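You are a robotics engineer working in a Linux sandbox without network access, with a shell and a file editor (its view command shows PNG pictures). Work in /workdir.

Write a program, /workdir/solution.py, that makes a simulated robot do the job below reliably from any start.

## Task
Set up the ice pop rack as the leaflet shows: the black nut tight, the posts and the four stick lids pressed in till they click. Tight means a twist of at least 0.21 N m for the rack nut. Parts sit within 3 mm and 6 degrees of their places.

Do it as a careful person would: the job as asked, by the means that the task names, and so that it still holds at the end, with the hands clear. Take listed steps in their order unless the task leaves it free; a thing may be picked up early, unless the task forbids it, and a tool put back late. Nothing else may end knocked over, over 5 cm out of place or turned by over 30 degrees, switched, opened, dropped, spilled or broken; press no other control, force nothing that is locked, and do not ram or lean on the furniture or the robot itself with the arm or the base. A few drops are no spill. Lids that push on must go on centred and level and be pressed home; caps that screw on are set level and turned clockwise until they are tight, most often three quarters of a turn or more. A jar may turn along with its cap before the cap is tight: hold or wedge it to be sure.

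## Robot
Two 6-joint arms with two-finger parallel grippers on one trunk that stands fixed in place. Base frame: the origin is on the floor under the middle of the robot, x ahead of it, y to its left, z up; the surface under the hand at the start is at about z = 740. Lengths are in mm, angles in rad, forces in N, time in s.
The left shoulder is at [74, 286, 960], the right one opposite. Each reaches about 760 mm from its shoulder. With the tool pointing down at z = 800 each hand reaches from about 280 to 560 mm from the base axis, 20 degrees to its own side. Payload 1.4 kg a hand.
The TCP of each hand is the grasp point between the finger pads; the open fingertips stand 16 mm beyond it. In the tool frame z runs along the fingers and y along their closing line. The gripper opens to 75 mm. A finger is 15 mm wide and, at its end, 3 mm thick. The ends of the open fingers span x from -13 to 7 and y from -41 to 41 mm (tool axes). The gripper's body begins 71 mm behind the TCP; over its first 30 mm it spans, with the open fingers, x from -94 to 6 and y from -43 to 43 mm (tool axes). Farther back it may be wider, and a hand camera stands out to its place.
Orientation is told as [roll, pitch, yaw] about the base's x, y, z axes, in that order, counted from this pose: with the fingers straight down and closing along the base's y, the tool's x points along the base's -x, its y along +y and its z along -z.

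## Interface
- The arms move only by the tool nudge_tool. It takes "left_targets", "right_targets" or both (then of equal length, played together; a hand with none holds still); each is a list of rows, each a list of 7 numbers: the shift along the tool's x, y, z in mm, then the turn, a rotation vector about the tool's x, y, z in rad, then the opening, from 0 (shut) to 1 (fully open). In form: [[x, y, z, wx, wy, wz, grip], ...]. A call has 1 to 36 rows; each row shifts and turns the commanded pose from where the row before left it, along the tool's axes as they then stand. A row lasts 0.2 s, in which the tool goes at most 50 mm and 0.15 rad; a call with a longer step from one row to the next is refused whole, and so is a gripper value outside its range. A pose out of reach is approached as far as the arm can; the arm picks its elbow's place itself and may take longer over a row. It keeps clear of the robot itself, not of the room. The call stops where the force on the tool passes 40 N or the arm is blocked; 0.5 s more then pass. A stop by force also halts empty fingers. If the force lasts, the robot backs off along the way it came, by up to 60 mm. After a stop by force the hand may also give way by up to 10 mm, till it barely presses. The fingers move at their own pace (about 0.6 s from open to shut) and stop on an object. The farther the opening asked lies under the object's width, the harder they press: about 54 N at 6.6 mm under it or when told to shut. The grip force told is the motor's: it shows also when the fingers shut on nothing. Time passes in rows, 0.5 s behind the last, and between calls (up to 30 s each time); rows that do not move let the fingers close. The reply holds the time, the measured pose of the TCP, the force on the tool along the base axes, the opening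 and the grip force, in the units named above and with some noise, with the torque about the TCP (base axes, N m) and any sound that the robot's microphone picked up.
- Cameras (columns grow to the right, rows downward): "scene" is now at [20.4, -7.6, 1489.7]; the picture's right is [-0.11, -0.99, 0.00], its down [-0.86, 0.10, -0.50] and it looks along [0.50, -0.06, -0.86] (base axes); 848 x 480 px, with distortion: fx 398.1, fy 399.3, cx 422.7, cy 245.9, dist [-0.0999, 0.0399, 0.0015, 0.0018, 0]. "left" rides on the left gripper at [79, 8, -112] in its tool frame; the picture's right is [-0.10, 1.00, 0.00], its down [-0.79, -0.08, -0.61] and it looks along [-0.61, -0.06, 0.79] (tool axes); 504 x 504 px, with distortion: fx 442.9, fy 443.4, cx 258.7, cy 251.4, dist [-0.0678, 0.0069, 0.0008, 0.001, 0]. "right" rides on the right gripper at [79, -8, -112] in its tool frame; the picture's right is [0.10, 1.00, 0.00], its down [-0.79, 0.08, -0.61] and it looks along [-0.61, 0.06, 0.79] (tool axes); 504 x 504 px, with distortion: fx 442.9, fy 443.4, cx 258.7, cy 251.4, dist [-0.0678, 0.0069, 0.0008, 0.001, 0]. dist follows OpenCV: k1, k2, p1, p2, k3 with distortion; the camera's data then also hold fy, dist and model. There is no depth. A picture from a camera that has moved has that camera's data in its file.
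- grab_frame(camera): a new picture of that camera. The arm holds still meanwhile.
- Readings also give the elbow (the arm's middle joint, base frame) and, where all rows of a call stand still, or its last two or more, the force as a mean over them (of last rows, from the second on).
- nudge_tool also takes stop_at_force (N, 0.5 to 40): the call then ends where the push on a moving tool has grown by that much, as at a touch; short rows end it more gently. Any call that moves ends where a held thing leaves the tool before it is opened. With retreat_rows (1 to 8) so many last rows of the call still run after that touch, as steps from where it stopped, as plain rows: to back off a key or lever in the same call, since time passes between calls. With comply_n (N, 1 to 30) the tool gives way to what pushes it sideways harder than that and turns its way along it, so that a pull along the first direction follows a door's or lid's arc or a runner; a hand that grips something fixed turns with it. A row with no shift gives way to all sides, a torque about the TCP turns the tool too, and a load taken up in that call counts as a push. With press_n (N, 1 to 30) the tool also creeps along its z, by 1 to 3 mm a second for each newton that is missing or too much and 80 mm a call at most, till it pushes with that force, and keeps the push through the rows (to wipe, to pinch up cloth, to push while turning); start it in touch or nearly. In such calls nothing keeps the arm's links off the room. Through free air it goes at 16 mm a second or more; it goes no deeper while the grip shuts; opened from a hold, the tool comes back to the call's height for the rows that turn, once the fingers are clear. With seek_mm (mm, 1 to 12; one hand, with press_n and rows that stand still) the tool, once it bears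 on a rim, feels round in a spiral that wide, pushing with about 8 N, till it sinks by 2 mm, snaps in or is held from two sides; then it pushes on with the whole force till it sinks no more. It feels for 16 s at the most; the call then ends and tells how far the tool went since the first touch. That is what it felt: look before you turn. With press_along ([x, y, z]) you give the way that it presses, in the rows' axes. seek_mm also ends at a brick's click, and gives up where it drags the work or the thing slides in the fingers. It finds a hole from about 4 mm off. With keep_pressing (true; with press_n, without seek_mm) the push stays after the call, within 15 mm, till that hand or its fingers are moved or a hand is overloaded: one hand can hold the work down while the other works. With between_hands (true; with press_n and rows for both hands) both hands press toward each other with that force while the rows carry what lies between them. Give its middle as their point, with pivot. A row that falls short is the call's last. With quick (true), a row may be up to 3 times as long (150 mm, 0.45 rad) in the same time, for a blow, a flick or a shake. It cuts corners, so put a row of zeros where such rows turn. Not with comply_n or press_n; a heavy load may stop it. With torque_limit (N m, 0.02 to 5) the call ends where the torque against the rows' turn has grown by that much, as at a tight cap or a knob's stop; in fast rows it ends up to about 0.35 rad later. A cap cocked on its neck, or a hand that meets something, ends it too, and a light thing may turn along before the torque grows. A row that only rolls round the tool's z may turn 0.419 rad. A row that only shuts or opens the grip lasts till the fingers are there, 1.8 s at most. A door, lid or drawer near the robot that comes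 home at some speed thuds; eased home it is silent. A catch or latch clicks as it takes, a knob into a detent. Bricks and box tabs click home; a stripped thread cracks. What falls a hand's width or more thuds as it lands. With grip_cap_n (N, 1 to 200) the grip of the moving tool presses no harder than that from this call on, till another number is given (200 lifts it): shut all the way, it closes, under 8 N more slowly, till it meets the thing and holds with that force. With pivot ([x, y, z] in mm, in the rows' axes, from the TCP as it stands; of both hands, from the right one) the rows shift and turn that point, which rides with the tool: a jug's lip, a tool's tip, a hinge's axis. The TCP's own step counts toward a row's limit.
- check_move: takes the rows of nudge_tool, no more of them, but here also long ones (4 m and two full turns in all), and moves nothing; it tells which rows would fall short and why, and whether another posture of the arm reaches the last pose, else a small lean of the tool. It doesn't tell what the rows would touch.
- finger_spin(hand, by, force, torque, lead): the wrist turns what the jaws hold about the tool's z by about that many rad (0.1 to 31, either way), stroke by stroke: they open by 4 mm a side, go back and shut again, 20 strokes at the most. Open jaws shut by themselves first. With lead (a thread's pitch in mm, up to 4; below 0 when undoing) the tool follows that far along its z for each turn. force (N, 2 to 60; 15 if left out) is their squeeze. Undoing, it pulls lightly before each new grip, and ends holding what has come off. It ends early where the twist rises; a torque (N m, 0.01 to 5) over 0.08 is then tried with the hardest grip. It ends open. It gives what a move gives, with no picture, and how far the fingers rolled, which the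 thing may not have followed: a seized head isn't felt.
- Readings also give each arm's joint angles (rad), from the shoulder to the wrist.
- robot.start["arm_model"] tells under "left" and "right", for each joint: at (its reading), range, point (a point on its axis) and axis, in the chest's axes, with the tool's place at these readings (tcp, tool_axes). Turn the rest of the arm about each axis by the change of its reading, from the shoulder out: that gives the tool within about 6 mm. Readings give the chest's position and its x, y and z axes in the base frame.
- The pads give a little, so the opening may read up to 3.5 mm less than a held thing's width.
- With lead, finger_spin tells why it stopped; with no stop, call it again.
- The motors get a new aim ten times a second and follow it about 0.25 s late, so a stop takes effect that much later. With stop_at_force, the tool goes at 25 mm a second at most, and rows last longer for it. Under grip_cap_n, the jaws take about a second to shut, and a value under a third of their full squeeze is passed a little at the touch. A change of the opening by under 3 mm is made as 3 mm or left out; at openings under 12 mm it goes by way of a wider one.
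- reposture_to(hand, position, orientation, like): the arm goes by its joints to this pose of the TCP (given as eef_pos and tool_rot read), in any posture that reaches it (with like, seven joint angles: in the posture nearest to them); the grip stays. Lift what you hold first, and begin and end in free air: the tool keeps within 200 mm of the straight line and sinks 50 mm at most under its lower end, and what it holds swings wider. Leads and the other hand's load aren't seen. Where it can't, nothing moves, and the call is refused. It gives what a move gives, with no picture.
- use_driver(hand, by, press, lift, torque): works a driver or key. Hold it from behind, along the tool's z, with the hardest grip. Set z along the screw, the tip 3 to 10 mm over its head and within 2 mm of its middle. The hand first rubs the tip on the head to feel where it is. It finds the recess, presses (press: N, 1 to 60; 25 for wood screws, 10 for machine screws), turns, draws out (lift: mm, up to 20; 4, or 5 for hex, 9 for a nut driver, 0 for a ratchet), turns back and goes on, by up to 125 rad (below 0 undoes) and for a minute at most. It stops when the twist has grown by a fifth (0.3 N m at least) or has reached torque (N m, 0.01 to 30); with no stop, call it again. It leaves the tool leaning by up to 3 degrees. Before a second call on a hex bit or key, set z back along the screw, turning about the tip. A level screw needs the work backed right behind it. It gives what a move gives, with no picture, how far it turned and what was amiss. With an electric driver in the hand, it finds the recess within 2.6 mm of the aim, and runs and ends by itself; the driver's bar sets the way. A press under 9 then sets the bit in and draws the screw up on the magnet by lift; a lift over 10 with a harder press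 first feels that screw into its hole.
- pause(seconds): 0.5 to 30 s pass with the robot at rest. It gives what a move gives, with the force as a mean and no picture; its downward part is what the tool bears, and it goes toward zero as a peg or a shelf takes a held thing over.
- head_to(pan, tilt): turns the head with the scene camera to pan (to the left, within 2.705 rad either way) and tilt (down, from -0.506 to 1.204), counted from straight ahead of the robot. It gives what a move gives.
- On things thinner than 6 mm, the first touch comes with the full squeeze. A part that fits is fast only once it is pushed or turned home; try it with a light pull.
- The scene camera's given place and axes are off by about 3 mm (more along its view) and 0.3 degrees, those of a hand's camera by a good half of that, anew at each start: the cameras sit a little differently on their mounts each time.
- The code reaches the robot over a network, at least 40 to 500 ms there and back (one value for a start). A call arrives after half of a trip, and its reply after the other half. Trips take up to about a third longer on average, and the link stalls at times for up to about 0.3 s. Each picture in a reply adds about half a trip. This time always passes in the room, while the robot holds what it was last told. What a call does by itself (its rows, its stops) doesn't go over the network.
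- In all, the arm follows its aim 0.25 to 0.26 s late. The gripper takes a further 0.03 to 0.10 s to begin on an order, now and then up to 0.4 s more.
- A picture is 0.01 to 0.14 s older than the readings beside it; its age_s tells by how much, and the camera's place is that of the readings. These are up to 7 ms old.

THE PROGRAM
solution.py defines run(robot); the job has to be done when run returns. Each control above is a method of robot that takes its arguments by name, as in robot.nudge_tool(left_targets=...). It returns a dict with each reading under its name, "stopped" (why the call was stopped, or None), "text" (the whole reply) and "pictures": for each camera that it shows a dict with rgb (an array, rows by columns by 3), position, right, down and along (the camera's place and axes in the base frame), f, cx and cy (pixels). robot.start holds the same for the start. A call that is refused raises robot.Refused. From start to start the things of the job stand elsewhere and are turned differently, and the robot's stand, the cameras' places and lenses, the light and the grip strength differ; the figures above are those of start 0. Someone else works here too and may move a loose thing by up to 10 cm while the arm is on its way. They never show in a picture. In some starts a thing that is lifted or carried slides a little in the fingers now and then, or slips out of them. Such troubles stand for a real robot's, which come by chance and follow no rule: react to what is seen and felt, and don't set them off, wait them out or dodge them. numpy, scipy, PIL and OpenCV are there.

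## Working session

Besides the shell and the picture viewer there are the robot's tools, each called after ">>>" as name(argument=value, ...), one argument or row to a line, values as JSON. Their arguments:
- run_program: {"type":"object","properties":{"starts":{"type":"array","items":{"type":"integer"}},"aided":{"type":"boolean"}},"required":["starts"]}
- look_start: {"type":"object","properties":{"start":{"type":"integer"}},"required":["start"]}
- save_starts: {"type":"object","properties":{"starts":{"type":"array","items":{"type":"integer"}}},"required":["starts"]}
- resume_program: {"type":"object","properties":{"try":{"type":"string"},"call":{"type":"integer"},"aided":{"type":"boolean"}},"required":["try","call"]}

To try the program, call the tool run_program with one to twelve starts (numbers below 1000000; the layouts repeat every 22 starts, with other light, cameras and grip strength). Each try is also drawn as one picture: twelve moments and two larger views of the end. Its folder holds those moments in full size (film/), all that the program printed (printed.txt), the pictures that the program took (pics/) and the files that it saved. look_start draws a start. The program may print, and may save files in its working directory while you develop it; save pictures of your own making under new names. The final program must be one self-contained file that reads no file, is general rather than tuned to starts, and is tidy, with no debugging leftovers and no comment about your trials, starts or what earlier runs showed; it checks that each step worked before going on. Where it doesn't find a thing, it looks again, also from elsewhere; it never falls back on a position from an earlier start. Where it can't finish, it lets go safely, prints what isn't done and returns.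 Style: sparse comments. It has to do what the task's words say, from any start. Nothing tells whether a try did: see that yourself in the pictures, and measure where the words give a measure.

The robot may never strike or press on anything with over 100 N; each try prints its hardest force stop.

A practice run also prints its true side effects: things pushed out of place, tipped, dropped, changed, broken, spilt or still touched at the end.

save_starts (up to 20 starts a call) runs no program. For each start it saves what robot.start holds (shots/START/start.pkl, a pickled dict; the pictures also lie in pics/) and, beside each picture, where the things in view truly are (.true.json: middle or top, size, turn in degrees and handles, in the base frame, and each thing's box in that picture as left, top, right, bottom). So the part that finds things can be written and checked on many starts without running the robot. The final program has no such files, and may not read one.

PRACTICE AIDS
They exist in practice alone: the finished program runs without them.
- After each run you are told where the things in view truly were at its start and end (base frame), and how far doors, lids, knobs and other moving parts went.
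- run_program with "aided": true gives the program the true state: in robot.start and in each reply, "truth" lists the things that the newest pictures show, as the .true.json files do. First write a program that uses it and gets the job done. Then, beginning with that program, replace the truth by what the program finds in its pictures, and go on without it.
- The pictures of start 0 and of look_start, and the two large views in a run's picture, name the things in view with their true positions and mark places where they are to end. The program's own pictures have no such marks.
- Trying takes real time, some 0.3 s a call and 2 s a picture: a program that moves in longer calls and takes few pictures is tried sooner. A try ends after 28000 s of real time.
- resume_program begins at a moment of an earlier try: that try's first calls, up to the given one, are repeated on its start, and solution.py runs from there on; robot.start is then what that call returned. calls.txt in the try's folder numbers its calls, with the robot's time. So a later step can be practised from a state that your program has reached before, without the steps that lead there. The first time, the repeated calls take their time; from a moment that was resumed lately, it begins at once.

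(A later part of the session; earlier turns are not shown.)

```bash
cd /workdir; cat src/e_view*.py
```

```text
# ---------------------------------------------------------------- pictures

RAIL_TINT = np.array([1.0, 1.012, 0.988], np.float32)
RAIL_ROW = 374
# Range of hue, and least saturation in shade, in glare and where the picture is burnt out.
HUES = {"table": (196, 230, 0.14, 0.08, 0.08), "teal": (160, 196, 0.33, 0.12, 0.12),
        "pink": (270, 360, 0.15, 0.11, 0.04), "orange": (8, 42, 0.35, 0.15, 0.15), "yellow": (42, 72, 0.35, 0.15, 0.15)}

# score judges a fit mostly by the contour; rank counts all edges alike and tells fits of one thing apart.
# share is the part of the outline that is in view, and area the pixels within it.
Fit = namedtuple("Fit", "pose information score rank share area", defaults=(np.zeros((6, 6)), 0.0, 0.0, 0.0, 0))
Blob = namedtuple("Blob", "view centre point merit free")


def project(lens, points):
    k1, k2, p1, p2 = lens["dist"][:4]
    depth = np.maximum(points[..., Z], 1)
    x, y = np.clip(points[..., X] / depth, -1.5, 1.5), np.clip(points[..., Y] / depth, -1.5, 1.5)
    r = x * x + y * y
    gain = 1 + r * (k1 + k2 * r)
    return np.stack([lens["f"] * (x * gain + 2 * p1 * x * y + p2 * (r + 2 * x * x)) + lens["cx"],
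                     lens["fy"] * (y * gain + p1 * (r + 2 * y * y) + 2 * p2 * x * y) + lens["cy"]], -1)


def lookup(image, uv):
    h, w = image.shape[:2]
    return image[np.clip(uv[..., 1] + 0.5, 0, h - 1).astype(int), np.clip(uv[..., 0] + 0.5, 0, w - 1).astype(int)]


def resample(image, uv):
    return cv2.remap(image, np.float32(uv), None, cv2.INTER_LINEAR)


def blur(image, sigma):
    return cv2.GaussianBlur(np.float32(image), (0, 0), sigma)


def grow(mask, pixels):
    kernel = cv2.getStructuringElement(cv2.MORPH_ELLIPSE, (2 * abs(pixels) + 1,) * 2)
    return (cv2.dilate if pixels > 0 else cv2.erode)(np.uint8(mask), kernel, borderValue=0) > 0


def fill(size, hulls):
    mask = np.zeros(size, np.uint8)
    for hull in np.int32(hulls * 8):
        cv2.fillConvexPoly(mask, cv2.convexHull(hull), 1, shift=3)
    return mask > 0


def clear_pixels(arm, width, border):
    """Where the gripper does not block its own camera."""
    fingers = np.array([[(x, s * (width / 2 + y), z) for z, back, t in FINGER for x in (8, back) for y in (0, t)]
                        for s in BOTH])
    clear = ~fill(arm.lens["rgb"].shape[:2], project(arm.lens, apply(inv(arm.eye()), fingers)))
    clear[RAIL_ROW:] = False
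    return grow(clear, -border)


def nudged(shape, pose, v):
    """The pose shifted and turned by v about the shape's middle, along the axes that it is given in."""
    return about(apply(pose, shape.middle), twist(v)) @ pose


def offset(shape, a, b):
    """The nudge that leads from a to b."""
    return np.r_[apply(b, shape.middle) - apply(a, shape.middle), untwist(b @ inv(a))[3:]]


class View:
    """A picture of a hand camera: its colours, its edges, and the fitting of shapes to them."""

    def __init__(self, arm, picture):
        self.arm, self.q = arm, arm.q
        self.used = {}
        self.clear = clear_pixels(arm, arm.width, 6)
        rgb = np.float32(picture["rgb"]) / 255
        rail = rgb[RAIL_ROW + 66:, 150:400].mean((0, 1))
        cast = (RAIL_TINT * rail.mean() / rail - 1) * np.minimum(8 * (1 - rgb), 1)
        rgb = blur(np.minimum(rgb * (1 + cast), 1), 0.7)
        hue, saturation, value = cv2.split(cv2.cvtColor(rgb, cv2.COLOR_RGB2HSV))
        # Shade makes yellow look orange, and strong light makes orange look yellow.
        hue += (hue < 90) * (np.interp(value, (0.55, 0.75), (11, 0)) - np.interp(rgb[..., 1], (0.65, 0.97), (0, 13)))
        self.tints = {name: (hue > low) & (hue <= high) & (saturation > np.interp(value, (0.6, 0.9, 1), least))
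                      for name, (low, high, *least) in HUES.items()}
        self.tints["grey"] = ~np.any(list(self.tints.values()), 0)
        self.tints["solid"] = ~self.tints["table"]
        self.tints["teal"] &= value > 0.15  # the floor of a mold is nearly black
        lit = self.tints["table"] & self.clear
        sums = [cv2.blur(np.float32(lit * a), (81, 81)) for a in (value, 1)]
        shade = value * (sums[1] + 0.03) / (sums[0] + 0.03 * np.median(value[self.clear]))
        self.tints["black"] = saturation < np.interp(shade, (0.45, 0.6, 0.85, 0.87), (0.45, 0.25, 0.15, 0))
        lab = cv2.cvtColor(rgb, cv2.COLOR_RGB2Lab)
        self.lightness = blur(lab[..., 0], 0.7)
        gx, gy = (cv2.Scharr(lab, -1, dx, 1 - dx, scale=1 / 32) for dx in (1, 0))
        doubled = np.dstack([(gx * gx - gy * gy).sum(-1), 2 * (gx * gy).sum(-1)])
        self.edges = doubled / np.sqrt(norm(doubled, axis=-1, keepdims=True) + 1e-6)
        self.refresh()

    def refresh(self):
        self.camera = self.arm.tool(self.q) @ self.arm.eye()
        self.eye, self.into = self.camera[:3, 3], inv(self.camera)

    def pixels(self, points):
        return project(self.arm.lens, apply(self.into, points))

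    def ray(self, uv):
        lens = self.arm.lens
        matrix = np.array([[lens["f"], 0, lens["cx"]], [0, lens["fy"], lens["cy"]], [0, 0, 1]])
        flat = cv2.undistortPoints(np.float64([[uv]]), matrix, np.float64(lens["dist"]))
        return self.camera[:3, :3] @ np.r_[flat.ravel(), 1]

    def silhouette(self, shape, pose):
        return fill(self.clear.shape, self.pixels(apply(pose, shape.hulls)))

    def outline(self, shape, pose, others, count):
        """The visible part of the outline in the shape's frame, and its share of the whole."""
        eye = apply(inv(pose), self.eye)
        step = 14 * min(shape.radius / norm(eye - shape.middle), 0.35) / count
        outline = shape.outline(eye, max(2.5 / self.arm.lens["f"], step))
        own = ~shape.hides(outline.points, eye)
        points = apply(pose, outline.points)
        seen = own & lookup(self.clear, self.pixels(points))
        for other, at in others:
            seen[seen] = ~other.hides(apply(inv(at), points[seen]), apply(inv(at), self.eye))
        return Outline(*[a[seen] for a in outline]), outline.weights[seen].sum() / (outline.weights[own].sum() + 1e-6)

    def trace(self, shape, pose, outline):
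        """Pixels of the outline, its outward normals, and how a nudge moves it along them."""
        points = apply(pose, outline.points)
        uv = self.pixels(points)
        slopes = (self.pixels(points[:, None] + 0.01 * np.eye(3)) - uv[:, None]) / 0.01
        normals = unit(np.einsum("nk,nkj->nj", outline.tangents @ pose[:3, :3].T, slopes))[:, ::-1] * [1, -1]
        normals *= np.sign(((uv - self.pixels(apply(pose, outline.middles))) * normals).sum(-1, keepdims=True))
        rates = np.einsum("nkj,nj->nk", slopes, normals)
        return uv, normals, np.c_[rates, np.cross(points - apply(pose, shape.middle), rates)]

    def nearest_edges(self, uv, normals, tint, reach):
        """How far along each normal the likeliest edge lies, and how good it is."""
        steps = np.arange(-int(reach) - 2, int(reach) + 3, 0.7)
        lines = uv[:, None] + steps[:, None] * normals[:, None]
        doubled = np.c_[normals[:, 0] ** 2 - normals[:, 1] ** 2, 2 * normals.prod(1)]
        strength = np.maximum(np.einsum("nsk,nk->ns", resample(self.edges, lines), doubled), 0)
        before, peak, after = strength[:, :-2], strength[:, 1:-1], strength[:, 2:]
        quality = (peak >= before) * (peak > after) * peak**2 / (peak**2 + 2) * lookup(self.clear, lines[:, 1:-1])
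        inside = lines[:, 1:-1] - 1.7 * normals[:, None]
        sheen = np.interp(self.camera[Z, Z], (-0.8, -0.55), (0, 0.8))  # seen at a slant, any top may glare grey
        quality *= np.clip(lookup(self.tints[tint], inside) + sheen * lookup(self.tints["grey"], inside), 0.3, 1)
        best = np.arange(len(uv)), (quality * peak**0.3 * np.exp(-(steps[1:-1] / reach) ** 2)).argmax(1)
        fine = 0.35 * (after - before)[best] / np.maximum((2 * peak - before - after)[best], 1e-6)
        return steps[1:-1][best[1]] + np.clip(fine, -0.4, 0.4), quality[best]

    def refine(self, shape, tint, pose, expected, covariance, others, reach):
        """Fits the shape's outline to the edges, starting at pose. A seventh unknown swells the outline."""
        roughness = shape.roughness * self.arm.lens["f"] / norm(apply(pose, shape.middle) - self.eye)
        prior = np.linalg.inv(block_diag(covariance, 0.1 + 0.15 * roughness**2))
        reaches = np.r_[np.geomspace(max(reach, 2.5), 2.5, 2 + int(reach**0.7)), 2]
        for k, reach in enumerate(reaches):
            if k % 3 == 0 or k == len(reaches) - 1:
                outline, share = self.outline(shape, pose, others, 260)
            if len(outline.points) < 12:
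                return Fit(pose)
            uv, normals, rates = self.trace(shape, pose, outline)
            errors, quality = self.nearest_edges(uv, normals, tint, reach)
            rates, lag = np.c_[rates, np.ones(len(uv))], np.r_[offset(shape, expected, pose), 0]
            scale, step = np.hypot(0.25 * reach, roughness), np.zeros(7)
            for _ in range(4):
                weights = outline.weights * quality / (1 + ((errors - rates @ step) / scale) ** 2)
                weights *= min(1, 60 / len(weights)) / scale**2
                information = rates.T @ (weights[:, None] * rates)
                step = np.linalg.solve(information + prior, rates.T @ (weights * errors) - prior @ lag)
            pose = nudged(shape, pose, step[:6])
        information = (information - np.outer(information[6], information[6]) / (information + prior)[6, 6])[:6, :6]
        hits = quality * np.exp(-((errors - rates @ step) / (2.2 * scale)) ** 2)
        silhouette = self.silhouette(shape, pose)
        inner = lookup(silhouette, uv + 2.5 * normals) & ~outline.holes
        score = np.average(hits, weights=np.where(inner, 0.3 * outline.weights, 1))
        if shape is SHAPES["post"]:
            score = max(score, (score + self.grain(pose)) / 2)
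        spilt = lookup(self.tints[tint], uv + 3.5 * normals) & ~inner & ~outline.holes & (tint in HUES)
        rank = np.average(hits * (1 - spilt), weights=np.maximum(outline.weights, 1))
        return Fit(pose, information, score, rank, share, (silhouette & self.clear).sum())

    def grain(self, pose):
        """How strongly the picture is streaked along a post, as bare steel is."""
        across = unit(np.cross(pose[:3, Z], pose[:3, 3] - self.eye))
        uv = self.pixels(apply(pose, np.outer(np.linspace(14, 75, 16), [0, 0, 1]))[:, None]
                         + np.outer(np.linspace(-8, 8, 12), across))
        du, dv = unit(uv[-1, 6] - uv[0, 6])
        edges = resample(self.edges, uv)[lookup(self.clear, uv)]
        strength = norm(edges, axis=1)
        return (edges @ [dv * dv - du * du, -2 * du * dv] * strength / (strength**2 + 0.5)).sum() / (len(edges) + 10)

    def candidates(self, shape, tint, expected, covariance, outline, spread, rng):
        """A few poses, drawn from a wide prior and bred over ever sharper edges, that suit the picture."""
        _, normals, rates = self.trace(shape, expected, outline)
        doubled = np.c_[normals[:, 0] ** 2 - normals[:, 1] ** 2, 2 * normals.prod(1)] * outline.weights[:, None]
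        field = self.edges / (norm(self.edges, axis=-1, keepdims=True) + 3) * self.clear[..., None]
        root, inside = np.linalg.cholesky(covariance), self.tints[tint] & self.clear
        draws, width = np.zeros((1, 6)), 1.2
        for sigma in np.geomspace(max(spread / 5, 2), 1.5, 3):
            draws = np.vstack([draws, draws[rng.integers(len(draws), size=700)] + width * rng.normal(size=(700, 6))])
            at = self.pixels(apply(nudged(shape, expected, draws @ root.T), outline.points))
            match = (lookup(blur(field, sigma) * (1 + sigma), at) * doubled).sum(-1)
            match = np.minimum(match, 1) * (0.4 + lookup(blur(inside, sigma), at - 1.5 * sigma * normals))
            draws = draws[np.argsort(0.002 * (draws**2).sum(1) - match.mean(1))[:24]]
            width = min(1.3 * sigma / spread, 0.5)
        picks = []
        for v in draws @ root.T:
            if all(np.abs(rates @ (v - other)).mean() > 2.5 for other in picks):
                picks.append(v)
        return nudged(shape, expected, np.array(picks[:3]))

    def locate(self, shape, tint, expected, covariance, others, rng):
        """The best fit near the expected pose."""
        outline, share = self.outline(shape, expected, others, 110)
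        if len(outline.points) < 8:
            return Fit(expected)
        rates = self.trace(shape, expected, outline)[2]
        spread = np.sqrt(np.einsum("ni,ij,nj->n", rates, covariance, rates).mean())
        fits = [self.refine(shape, tint, expected, expected, covariance, others, min(2 + 2 * spread, 12))]
        if spread > 2 and fits[0].score < 0.8:
            fits += [self.refine(shape, tint, pose, expected, covariance, others, 4)
                     for pose in self.candidates(shape, tint, expected, covariance, outline, spread, rng)]
        return max(fits, key=lambda fit: fit.rank * min(1, fit.share / share + 0.2))

    def from_above(self, cells, height):
        """The pixels that show cells at a height, and which of them are seen well."""
        points = np.dstack([cells, np.full(cells.shape[:2], height)])
        uv, rays = self.pixels(points), points - self.eye
        return uv, lookup(self.clear, uv) & (rays[..., Z] < -0.45 * norm(rays, axis=-1))

    def ground(self):
        """The table seen from above: 1 where something covers it, -1 where it is bare, else 0."""
        uv, seen = self.from_above(CELLS[::2, ::2], TABLE + BOARD)
        return np.float32((1.0 * lookup(self.tints["grey"], uv) - lookup(self.tints["table"], uv)) * seen)

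    def grain_map(self, mask, height):
        """The directions of the edges as seen from above, with their angles doubled."""
        uv, seen = self.from_above(CELLS, height)
        gx, gy = np.gradient(resample(self.lightness, uv))
        grain = np.dstack([gy * gy - gx * gx, -2 * gx * gy])
        return grain * (seen & lookup(mask, uv))[..., None] / (norm(grain, axis=-1, keepdims=True) + 5), seen

    def along_ray(self, pose, heights):
        """The pose, moved along the line of sight to these heights."""
        ray = pose[:3, 3] - self.eye
        return shift(*np.outer(ray / ray[Z], heights - pose[Z, 3])) @ pose

    def lying(self, streak, floor):
        """Poses of a post that would show as a streak along x: low or high, and either way round."""
        heights, ends = lattice([9, 13, 20], BOTH)
        return self.along_ray(streak, floor + heights) @ spin(Y, ends * np.pi / 2) @ shift(*-SHAPES["post"].middle)

    def on_end(self, shoulder, floor):
        """The pose of an upright post that would show its shoulder there."""
        return self.along_ray(shoulder, np.array([floor + 78])) @ shift(z=-78)

    def blobs(self, kind, mask):
        """Patches of mask of about the size of a part."""
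        mask = np.uint8(grow(grow(mask & self.clear, -1), 1))
        _, labels, stats, centres = cv2.connectedComponentsWithStats(mask)
        girth, blocked = np.ptp(SHAPES[kind].corners, axis=0), ~grow(self.clear, -3)
        for k in np.nonzero(stats[1:, cv2.CC_STAT_AREA] > 70)[0] + 1:
            ray = self.ray(centres[k])
            depth = (TABLE + 25 - self.eye[Z]) / min(ray[Z], -1e-3)
            area = stats[k, cv2.CC_STAT_AREA] * (depth / self.arm.lens["f"]) ** 2
            if ray[Z] < -0.5 * norm(ray) and 0.35 * girth[X] * girth[Y] < area < 2.8 * girth[Y] * girth[Z]:
                cut = (blocked & (labels == k)).sum() / np.sqrt(stats[k, cv2.CC_STAT_AREA])
                yield Blob(self, centres[k], self.eye + ray * depth, 200 / depth - cut, self.lies_free(labels == k))

    def around(self, mask):
        return grow(mask, 14) & ~grow(mask, 4) & self.clear

    def lies_free(self, mask):
        """Whether a patch shows mostly against the bare table, as a picture on the leaflet does not."""
        around = self.around(mask)
        return (around & self.tints["table"]).sum() > 0.5 * around.sum()

    def guesses(self, kind, centre, mask, seen, tumbled, floor):
        """The poses of a part on a floor whose silhouettes cover the mask best, near a pixel."""
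        shape, ray, poses = SHAPES[kind], self.ray(centre), attitudes(kind, tumbled).copy()
        middles = apply(poses, shape.middle)
        depths = np.maximum((floor + middles[:, Z:] - self.eye[Z]) / ray[Z], 80)
        poses[:, :3, 3] += self.eye + depths * ray - middles
        hulls = self.pixels(apply(poses, shape.corners)).reshape(len(poses), -1, 2 * RING, 2) - centre
        zoom = 40 / np.abs(hulls).max()
        warp = np.c_[zoom * np.eye(2), 76 - zoom * centre]
        evidence = cv2.warpAffine(np.float32((2.0 * grow(mask, 1) - 1) * seen), warp, (153, 153))
        matches = []
        for pose, hull, depth in zip(poses, hulls, depths):
            inside = fill((89, 89), zoom * hull + 44)
            template = np.float32(1.4 * inside - 0.4 * grow(inside, 4))
            _, match, _, at = cv2.minMaxLoc(cv2.matchTemplate(evidence, template, cv2.TM_CCORR))
            matches.append(match / np.abs(template).sum())
            pose[:3, 3] += depth * (self.ray(centre + (np.array(at) - 32) / zoom) - ray)
        order = np.argsort(matches)[::-1]
        by_rest = order[np.unique(poses[order, Z, :3].round(2), axis=0, return_index=True)[1]]
        return [poses[k] for k in order if matches[k] > max(0.35, 0.72 * max(matches)) and k in (*order[:3], *by_rest)]


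def peaks(matches, turns, cells):
    """The best places in maps of a match, one map for each turn: (match, pose), best first."""
    best, which = np.max(matches, 0), np.argmax(matches, 0)
    tops = np.argwhere((best == cv2.dilate(best, np.ones((15, 15)))) & (best > 0.15))
    found = [(best[i, j], shift(*cells[i, j]) @ spin(Z, turns[which[i, j]])) for i, j in tops]
    return sorted(found, key=lambda item: -item[0])


def traces(grain, points, tangents, every, count=45):
    """Where a pattern of edges, in count headings, matches a grain map best, on a grid of every so many cells."""
    grain, turns, matches = blur(grain, 0.5 * every)[::every, ::every], np.arange(count) * np.pi / count, []
    half = int(norm(points, axis=1).max() / (every * CELL)) + 1
    for turn in turns:
        template = np.zeros((2, 2 * half + 1, 2 * half + 1))
        angles = 2 * (np.arctan2(tangents[:, Y], tangents[:, X]) + turn)
        i, j = np.int32(apply(spin(Z, turn), points)[:, :2].T / (every * CELL) + half + 0.5)
        np.add.at(template, (slice(None), i, j), np.array([np.cos(angles), np.sin(angles)]) / len(points))
        matches.append(sum(cv2.filter2D(grain[..., k], -1, template[k]) for k in (0, 1)))
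    return peaks(matches, turns, CELLS[::every, ::every])


def footprints(kind, ground):
    """Where the outline of a flat thing matches the ground map best: (match, pose)."""
    a, b = SHAPES[kind].blocks[0].section[:2]
    cells = np.mgrid[-44:45, -44:45].transpose(1, 2, 0) * 2 * CELL
    turns = np.arange(0, np.pi, rad(4)) - np.pi
    matches = []
    for turn in turns:
        beyond = (np.abs(cells @ spin(Z, turn)[:2, :2]) - (a, b)).max(-1)
        inside, around = beyond < 0, (beyond > 0) & (beyond < 22)
        matches.append(cv2.filter2D(ground, -1, np.float32(inside / inside.sum() - around / around.sum()) / 2,
                                    borderType=cv2.BORDER_CONSTANT))
    raised = shift(z=TABLE + (REST if kind == "plate" else 0))
    return [(match, raised @ pose) for match, pose in peaks(matches, turns, CELLS[::2, ::2])[:3] if match > 0.3]
```

```bash
cd /workdir; cat src/g_plan*.py; cat src/d_space.py
```

```text
# ---------------------------------------------------------------- planning

APPROACH, HOVER = 60.0, 10.0

# Where the jaws may close on a part: turn of the closing line, width, height on the part's axis,
# how far the fingertips reach past that, and a cost.
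ALONG, ACROSS = 0.0, np.pi / 2
GRIPS = {
    "post": [(ALONG, 17.6, 48, 8, 0), (ALONG, 17.6, 60, 8, 0), (ALONG, 17.6, 70, 8, 0.4)]
    + [(ALONG, 17.6, height, 4, 1) for height in (25, 60)],
    "nut": [(ALONG, 29, 15, 8, 0), (ALONG, 29, 16, 4, 1), (ALONG, 29, 10, 6, 1.5)],
    "round mold": [(ALONG, 40, 83, 8, 0), (ALONG, 40, 84, 4, 1.5), (ALONG, 30.3, 50, 6, 1), (ALONG, 27, 20, 6, 1.5)],
    "flat mold": [(ALONG, 47.4, 83, 8, 0), (ACROSS, 30, 83, 8, 0), (ALONG, 47.4, 84, 4, 1.5), (ACROSS, 30, 84, 4, 1.5),
                  (ALONG, 37.6, 50, 5, 1), (ACROSS, 20.5, 50, 8, 1),
                  (ALONG, 35.3, 20, 4, 1.5), (ACROSS, 17.8, 20, 8, 1.5)],
    "round lid": [(ALONG, 14, height, 5, 0) for height in (24, 32, 41)]
    + [(ALONG, 6.2, -22, 8, 1), (ALONG, 6.2, -36, 4, 2)],
    "flat lid": [(ACROSS, 8, height, 5, 0) for height in (24, 32, 41)]
    + [(ALONG, 17.8, height, 5, 0.7) for height in (24, 32, 41)]
    + [(ALONG, 10, -22, 8, 1), (ALONG, 10, -36, 4, 2), (ACROSS, 3, -24, 8, 2)],
}
# The cost of seeing a part only from its end, which hides how it leans.
END_ON = {"post": 5, "round mold": 1.5, "flat mold": 1.5, "round lid": 5, "flat lid": 3}
# Crooked ways of coming at a part, which the closing jaws then turn into line.
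SKEWS = about(PAD, twist(np.transpose(lattice([0], [0], [0], [0, -0.42, 0.42], [0], [0, -0.42, 0.42]))))

Grasps = namedtuple("Grasps", "poses widths costs")


class Berth(namedtuple("Berth", "host local gates stall cost")):
    """A pose in which a part may be let go: on a host thing, or on the table."""

    @property
    def pose(self):
        return self.host.pose @ self.local if self.host else self.local

    @property
    def hover(self):
        return self.gates[0] + HOVER + 6

    def holds(self, thing):
        """Whether the part is in this berth, if only loosely."""
        x, y, z = apply(inv(self.pose), thing.middle()) - thing.shape.middle
        return np.hypot(x, y) < 9 and z < self.gates[0] - 2 and lean(inv(self.pose) @ thing.place()) < rad(20)


def seat_berth(rack, kind, x, cost=0.0):
    seat = SEATS[kind]
    return Berth(rack, shift(x, 0, seat.z + seat.drop), seat.gates, seat.stall, cost)


FINISHED = rack_shape([(kind, x) for kind, seat in SEATS.items() for x in seat.xs])


def symmetries(kind):
    count = 24 if is_round(kind) else 2
    return spin(Z, np.arange(count) * 2 * np.pi / count)


def pinch(turn, height, pitch, past):
    """The tool's pose in a part's frame when the fingertips reach so far past a point on the part's axis."""
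    return spin(Z, turn) @ shift(z=height) @ spin(Y, pitch) @ DOWN @ shift(z=past - FINGER[0, 0])


def plate_grasps():
    """Through its holes, at its end, or across its width; a shallow grip stays above its underside."""
    lengthwise, crosswise = (-ACROSS, ACROSS), (0, np.pi)
    for x, width, turns, shallow, cost in ((80, 23, lengthwise, False, 0), (135.3, 41.5, lengthwise, False, 1.5),
                                           (40, 56, crosswise, False, 2), (120, 56, crosswise, False, 3),
                                           (80, 23, lengthwise, True, 4)):
        for turn in turns:
            for pitch in 0.145 * np.arange(-6, 7):
                past = 1.5 - 8 * abs(np.sin(pitch)) if shallow else 5
                costs = np.r_[cost + abs(abs(pitch) - 0.4), np.full(len(SKEWS) - 1, np.inf)]
                yield shift(x=x) @ pinch(turn, 2.5, pitch, past), width, costs


def part_grasps(kind):
    shape = SHAPES[kind]
    for turn, width, height, past, cost in GRIPS[kind]:
        others = np.array([not b.z0 < height < b.z1 for b in shape.blocks if not b.hole])
        jaws = [carry(shift(z=-np.arange(0.0, 50, 12)), hand_balls(width + play)).reshape(-1, 4) for play in (14, 26)]
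        for pitch in rad(np.arange(-150, 151, 10)):
            pose = pinch(turn, height, pitch, past)
            closed = shape.clearance(carry(pose, hand_balls(width)))[others]
            if closed.min() > 0.8 and shape.clearance(carry(pose, jaws[0])).min() > 2:
                crooked = np.where(shape.clearance(carry(pose @ SKEWS[1:], jaws[1])).min(-1) > 2, 14, np.inf)
                end_on = abs(unit(apply(pose, CAMERA) - shape.middle)[Z]) > np.cos(rad(18))
                yield pose, width, cost + 0.5 * min(pitch**2, 3) + end_on * END_ON.get(kind, 0) + np.r_[0, crooked]


@cache
def grasps(kind):
    """The ways to hold a part, each in all its symmetric forms and with a cost for each skew."""
    poses, widths, costs = map(np.array, zip(*(plate_grasps() if kind == "plate" else part_grasps(kind))))
    return Grasps(symmetries(kind) @ poses[:, None], widths, costs)


def awkwardness(kind, grasp):
    """The cost of seating a part so: a click needs the soft wrist near its axis, and the nut a view from above."""
    if kind == "nut":
        return 24 * np.maximum(0.5 - unit(apply(grasp, CAMERA))[..., Z], 0)
    return (kind in CLICKING) * (norm(apply(grasp, WRIST - [0, 0, WRIST_DROP])[..., :2], axis=-1) / 70) ** 2


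def rate(arm, space, tools, width, lift, play=7.0, reserve=1):
    """What it costs to come to these tool poses with the jaws play mm wider than width, and to lift from them.

    With reserve, some room is kept for a part that will not lie in the hand quite as planned.
    """
    costs = np.full(len(tools), np.inf)
    lifts = shift(z=lift + np.zeros(len(tools)))
    q = arm.rough_joints(np.array([tools, tools @ shift(z=-APPROACH), lifts @ tools]))
    room = slack(q).min(0)
    hands = (np.vstack([hand_balls(width + play) - [0, 0, back, 0] for back in (0, 12, 32)]),
             hand_balls(OPEN) + [0, 0, 0, 3], hand_balls(width))
    usable = np.nonzero(room > 0.035 * (1 + reserve))[0]
    for k in np.array_split(usable, len(usable) // 400 + 1) if len(usable) else ():
        balls = np.concatenate([arm.balls(joints[k], hand) for joints, hand in zip(q, hands)], 1)
        for margin, cost in ((1.5 * reserve - 1, 2.5), (3, 0.6), (6, 0.0)):
            free = space.gap(balls, margin) > min(margin, 3)
            k, balls = k[free], balls[free]
            costs[k] = cost + 5 * np.maximum(0.3 - room[k], 0) + 0.25 * np.maximum(14 - off_platform(balls), 0)
    return costs


def free_spots(world, space, radius):
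    x, y = lattice(np.arange(max(world.rack.middle()[X] - 130, 250), world.rack.middle()[X] + 220, 45),
                   world.rack.middle()[Y] + np.arange(-600, 601, 45))
    points = np.c_[x, y, np.full(len(x), TABLE)]
    centres = np.vstack([ring(r) for r in np.arange(radius - 20, 0, -35)] + [[0, 0]])
    disc = np.c_[centres, np.full(centres.shape, (21, 20))]
    return points[space.gap(carry(shift(*points.T), disc), 5) > 0]


class Plan:
    """The cheapest way to take a part to a berth, regrasping it on the way if need be."""

    def __init__(self, world, thing, taboo, finished=False):
        self.world, self.thing, self.taboo = world, thing, taboo
        self.space, self.grasps = world.space([thing], FINISHED if finished else None), grasps(thing.kind)
        start, lift = thing.grounded()[None], np.array([self.lift()])
        self.picks = np.array([self.table(start, lift, 0.65, skew)[0] for skew in range(len(SKEWS))])
        self.cost = np.inf

    def solve(self, goal, spare=(), aside=False):
        """With aside, the part is only to be put out of the way, where it can be fetched later."""
        self.berths, self.aside = [goal], aside
        if np.isinf(self.picks.min()):
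            return self
        self.tables = self.berth_tables([goal]) + awkwardness(self.thing.kind, self.grasps.poses[:, 0])
        self.untried = [lambda: list(spare), self.stands, self.beds]
        if aside:
            self.space = self.world.space([self.thing], FINISHED)
        for enough in (6, 12, 0):
            self.widen()
            total = self.picks + self.onward()[..., None]
            self.cost = total.min()
            if self.cost < enough:
                break
        k, a, c, s = np.unravel_index(total.argmin(), total.shape)
        self.arm, self.grasp, self.width = self.world.arms[a], self.grasps.poses[c, s], self.grasps.widths[c]
        self.skew = int(k)
        return self

    def widen(self):
        """Takes in the next sort of berths, and reckons the cost of going on from each berth."""
        more = self.untried.pop(0)()
        self.berths += more
        self.tables = np.concatenate([self.tables, self.berth_tables(more)])
        costs = np.array([berth.cost for berth in self.berths])
        self.to_go = np.r_[0, np.full(len(costs) - 1, np.inf)]
        for _ in range(4):
            self.to_go[1:] = ((self.tables + self.onward()).min((1, 2)) + costs)[1:]
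        if self.aside:
            on_rack = [berth.host is self.world.rack for berth in self.berths]
            self.to_go = np.where(on_rack, np.inf, np.minimum(self.to_go, costs + 20) / 2)

    def onward(self):
        """The cost of getting to the goal, by the arm and the grasp that hold the part."""
        return (self.tables + self.to_go[:, None, None]).min(0)

    def tool(self):
        return self.thing.grounded() @ self.grasp @ SKEWS[self.skew]

    def lift(self):
        """How far the part has to rise to come free."""
        if "lid" in self.thing.kind and lean(self.thing.pose) < 0.5:
            return 57 + HOVER
        return 76 + HOVER if self.thing.middle()[Z] > TABLE + 56 and "mold" in self.thing.kind else 25.0

    def table(self, poses, lifts, slant, skew=0):
        """Costs by pose, arm, grasp and symmetric form; slant limits how far the closing line dips."""
        forms, own = self.grasps.poses @ SKEWS[skew], self.grasps.costs[:, skew] / 2
        dips = np.einsum("nk,cskj->ncsj", np.float32(poses[:, Z, :3]), np.float32(forms[..., :3, Y:3]))
        fair = (np.abs(dips[..., 0]) < slant) & (dips[..., 1] < 0.2) & np.isfinite(own)[:, None]
        costs = np.full((len(poses), 2, *fair.shape[1:]), np.inf, np.float32)
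        for a, arm in enumerate(self.world.arms):
            near = norm(poses[:, :3, 3] - shoulder(arm.side), axis=1) < 850
            for width in set(self.grasps.widths):
                n, c, s = np.nonzero(fair & near[:, None, None] & (self.grasps.widths == width)[:, None])
                if len(n):
                    costs[n, a, c, s] = (self.rate(arm, poses[n] @ forms[c, s], width + 12 * (skew > 0), lifts[n])
                                         + own[c] + 2 * np.abs(dips[n, c, s, 0]))
        return costs

    def rate(self, arm, tools, width, lift, reserve=1):
        costs = rate(arm, self.space, tools, width, lift, reserve=reserve)
        for failed_arm, failed in self.taboo:
            distance, angle = apart(failed, tools)
            costs += (failed_arm is arm) * 2.5 * np.exp(-(distance / 30) ** 2 - (angle / 0.3) ** 2)
        return costs

    def berth_tables(self, berths):
        poses = np.array([berth.pose for berth in berths]).reshape(-1, 4, 4)
        return self.table(poses, np.array([berth.hover + 4 for berth in berths]), 0.1).min(-1)

    def table_berths(self, rest, turns, radius, cost):
        kind, spots = self.thing.kind, free_spots(self.world, self.space, radius)
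        spots = spots[::len(spots) // 30 + 1]
        costs = cost + self.world.brink(spots) + lean(rest) * is_round(kind)
        if self.aside:
            costs += np.maximum(200 - norm(spots - self.thing.middle(), axis=1), 0) / 25
        rest = shift(*apply(rest, self.thing.shape.middle) * [-1, -1, 0]) @ rest
        return [Berth(None, shift(*spot) @ spin(Z, turn) @ rest, (5,), 7, cost)
                for spot, cost in zip(spots, costs) for turn in headings(kind, rest, turns)]

    def stands(self):
        """Berths that leave the part upright."""
        kind, world = self.thing.kind, self.world
        if kind in ("nut", "round mold", "flat mold"):
            return self.table_berths(np.eye(4), 8, 45, 3)
        berths = [Berth(host, local, (depth,), max(depth - 20, 4), 3.5 + world.brink((host.pose @ local)[:3, 3]))
                  for host, local, depth in world.holders(kind)]
        return [berth for berth in berths if not world.in_the_way(self.thing.shape, berth.pose, self.thing)]

    def beds(self):
        """Berths that leave the part lying; a nut that is upside down rocks the last bit of the way by itself."""
        kind = self.thing.kind
        if kind == "plate":
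            return []
        rest = max((rest for rest in rests(kind) if lean(rest) < 2.6), key=lambda rest: lean(rest) + abs(rest[Z, X]))
        if kind == "nut" and lean(self.thing.place()) > 2.6:
            rest = on_plane(kind, spin(Y, rad(15)) @ rest)
        return self.table_berths(rest, 12, 62, 4.5)

    def berth_for(self):
        """The best berth for the part as the arm really holds it, turned to suit; and whether it is the goal."""
        thing, forms = self.thing, symmetries(self.thing.kind)
        usable = np.nonzero(np.isfinite(self.to_go))[0]
        tools = np.array([self.berths[k].pose for k in usable])[:, None] @ forms @ inv(thing.pose)
        lifts = np.repeat([self.berths[k].hover for k in usable], len(forms))
        costs = self.rate(self.arm, tools.reshape(-1, 4, 4), self.width, lifts, 0).reshape(len(usable), -1)
        travel = norm(self.arm.rough_joints(tools) - self.arm.q, axis=-1)
        costs += np.where(np.abs(tools[..., Z, Y]) < 0.3, 0.2 * travel, np.inf)
        costs += np.where(usable, self.to_go[usable], awkwardness(thing.kind, inv(thing.pose)))[:, None]
        if np.isinf(costs.min()) and self.untried:
            self.widen()
            return self.berth_for()
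        if np.isinf(costs.min()):
            raise Setback(f"there is no place for the {thing.kind} as it is held")
        k, s = np.unravel_index(costs.argmin(), costs.shape)
        berth = self.berths[usable[k]]
        return berth._replace(local=berth.local @ forms[s]), usable[k] == 0
# ---------------------------------------------------------------- free space

CELL = 2.5
CORNER = np.array([-120.0, -880.0])
GRID = (440, 704)
CELLS = np.stack(np.meshgrid(*[np.arange(n) * CELL + c for n, c in zip(GRID, CORNER)], indexing="ij"), -1)
PLATFORM = np.array([164.0, 460.0, 858.0])
GROWTH = [cv2.getStructuringElement(shape, (3, 3)) for shape in (cv2.MORPH_RECT, cv2.MORPH_CROSS)]


def cell_of(points):
    index = ((points[..., :2] - CORNER) / CELL + 0.5).astype(np.int32)
    return np.clip(index[..., 0], 0, GRID[0] - 1), np.clip(index[..., 1], 0, GRID[1] - 1)


def robot_heights():
    x, y = CELLS[..., X], CELLS[..., Y]
    heights = np.full(GRID, TABLE, np.float32)
    heights[(x < PLATFORM[X]) & (np.abs(y) < PLATFORM[Y])] = PLATFORM[Z]
    heights[np.hypot(x - 60, np.abs(y) - 300) < 55] = 1010
    heights[np.hypot(x + 30, y) < 70] = 1600
    return heights


def off_platform(balls):
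    """How far balls keep from the platform that the arms stand on."""
    return (norm(np.maximum(np.abs(balls[..., :3]) - PLATFORM, 0), axis=-1) - balls[..., 3]).min(-1)


def blind_heights():
    """What to keep clear of before anything has been seen."""
    return np.maximum(robot_heights(), np.float32(np.where(CELLS[..., X] > 600, 1030, 880 * (CELLS[..., X] > 170))))


def stamp(heights, shape, pose):
    """Raises the height map to the top of a shape."""
    pieces = apply(pose, shape.slices.reshape(-1, 3)).reshape(shape.slices.shape)
    layer = np.zeros(GRID, np.float32)
    for piece in pieces[np.argsort(pieces[..., Z].max(1))]:
        hull = cv2.convexHull(np.int32((piece[:, 1::-1] - CORNER[::-1]) / CELL * 16))
        cv2.fillConvexPoly(layer, hull, float(piece[:, Z].max()), shift=4)
    return np.maximum(heights, layer)


class Space:
    """A height map of the obstacles, grown sideways in steps of one cell."""

    def __init__(self, heights):
        levels = [np.int16(np.round(heights * 10))]
        for k in range(26):
            levels.append(cv2.dilate(levels[-1], GROWTH[k % 2]))
        self.levels = np.array(levels)

    def gap(self, balls, margin):
        """The least height of the balls over whatever lies within margin of them."""
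        level = np.minimum((balls[..., 3] + margin) / CELL + 0.3, len(self.levels) - 1).astype(np.int32)
        return (balls[..., Z] - balls[..., 3] - self.levels[(level, *cell_of(balls))] / 10).min(-1)

    def floor(self, points):
        """The height of the table, or of the board on it, under points."""
        return np.minimum(self.levels[0][cell_of(points)] / 10, TABLE + BOARD)

    def in_sight(self, points, eyes):
        rise = np.array([12.0, 25, 40, 60, 80, 105, 130])[:, None]
        rays = (eyes - points)[..., None, :]
        steps = points[..., None, :] + rays * rise / np.maximum(rays[..., Z:], 150)
        return (steps[..., Z] * 10 > self.levels[0][cell_of(steps)]).all(-1)

    def route(self, arm, goal, hand, rng):
        """Postures that lead the arm to goal, clear of the obstacles; None if there are none."""
        ends = np.array([arm.q, goal])
        nodes = list(ends)
        for q in ends:
            tool = arm.frames(q)[6]
            inward = unit((shoulder(arm.side) - tool[:3, 3]) * [1, 1, 0])
            high = np.array([q[0], 0.1, 1.45, 0.9, np.pi / 2, q[5]])
            nodes += [q + share * (high - q) for share in (0.25, 0.5, 1)]
            nodes += [arm.rough_joints(shift(*inward * pull + [0, 0, up]) @ tool)
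                      for up, pull in ((35, 0), (80, 0), (80, 50), (140, 30))]
        for margin, extra in ((36, 0), (24, 0), (14, 0), (14, 14), (7, 14)):
            nodes += [ends[rng.integers(2)] + rng.normal(0, 0.3, 6) for _ in range(extra)]
            usable = [q for q in nodes[2:] if slack(q) > 0.05 and self.gap(arm.balls(q, hand), margin) > margin]
            route = self.cheapest(arm, nodes[:2] + usable, hand, margin)
            if route:
                return route
        return None

    def cheapest(self, arm, nodes, hand, margin):
        ends = arm.balls(np.array(nodes[:2]), hand)
        tight = np.minimum(self.gap(ends[:, :, None], 0), 0) - 0.5

        def free(a, b):
            balls = arm.balls(between(a, b, 0.025), hand)
            moved_by = norm(balls[:, None, :, :3] - ends[..., :3], axis=-1)
            needed = np.minimum((0.25 * moved_by - 2).min(1), margin)
            least = (0.25 * moved_by - 2 + tight).min(1)
            return (self.gap(balls[:, :, None], np.maximum(needed, 0)[..., None]) > np.minimum(least, margin)).all()

        def cost(a, b):
            return norm((nodes[a] - nodes[b]) * [1.5, 1.2, 1, 0.8, 0.8, 0.6]) + 0.15

        queue, settled = [(0.0, 0.0, (0,))], set()
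        while queue:
            _, spent, path = heapq.heappop(queue)
            at = path[-1]
            if at in settled or (len(path) > 1 and not free(nodes[path[-2]], nodes[at])):
                continue
            if at == 1:
                return [nodes[k] for k in path[1:]]
            settled.add(at)
            for k in set(range(len(nodes))) - settled:
                total = spent + cost(at, k)
                heapq.heappush(queue, (total + (cost(k, 1) if k != 1 else 0), total, path + (k,)))
        return None
```

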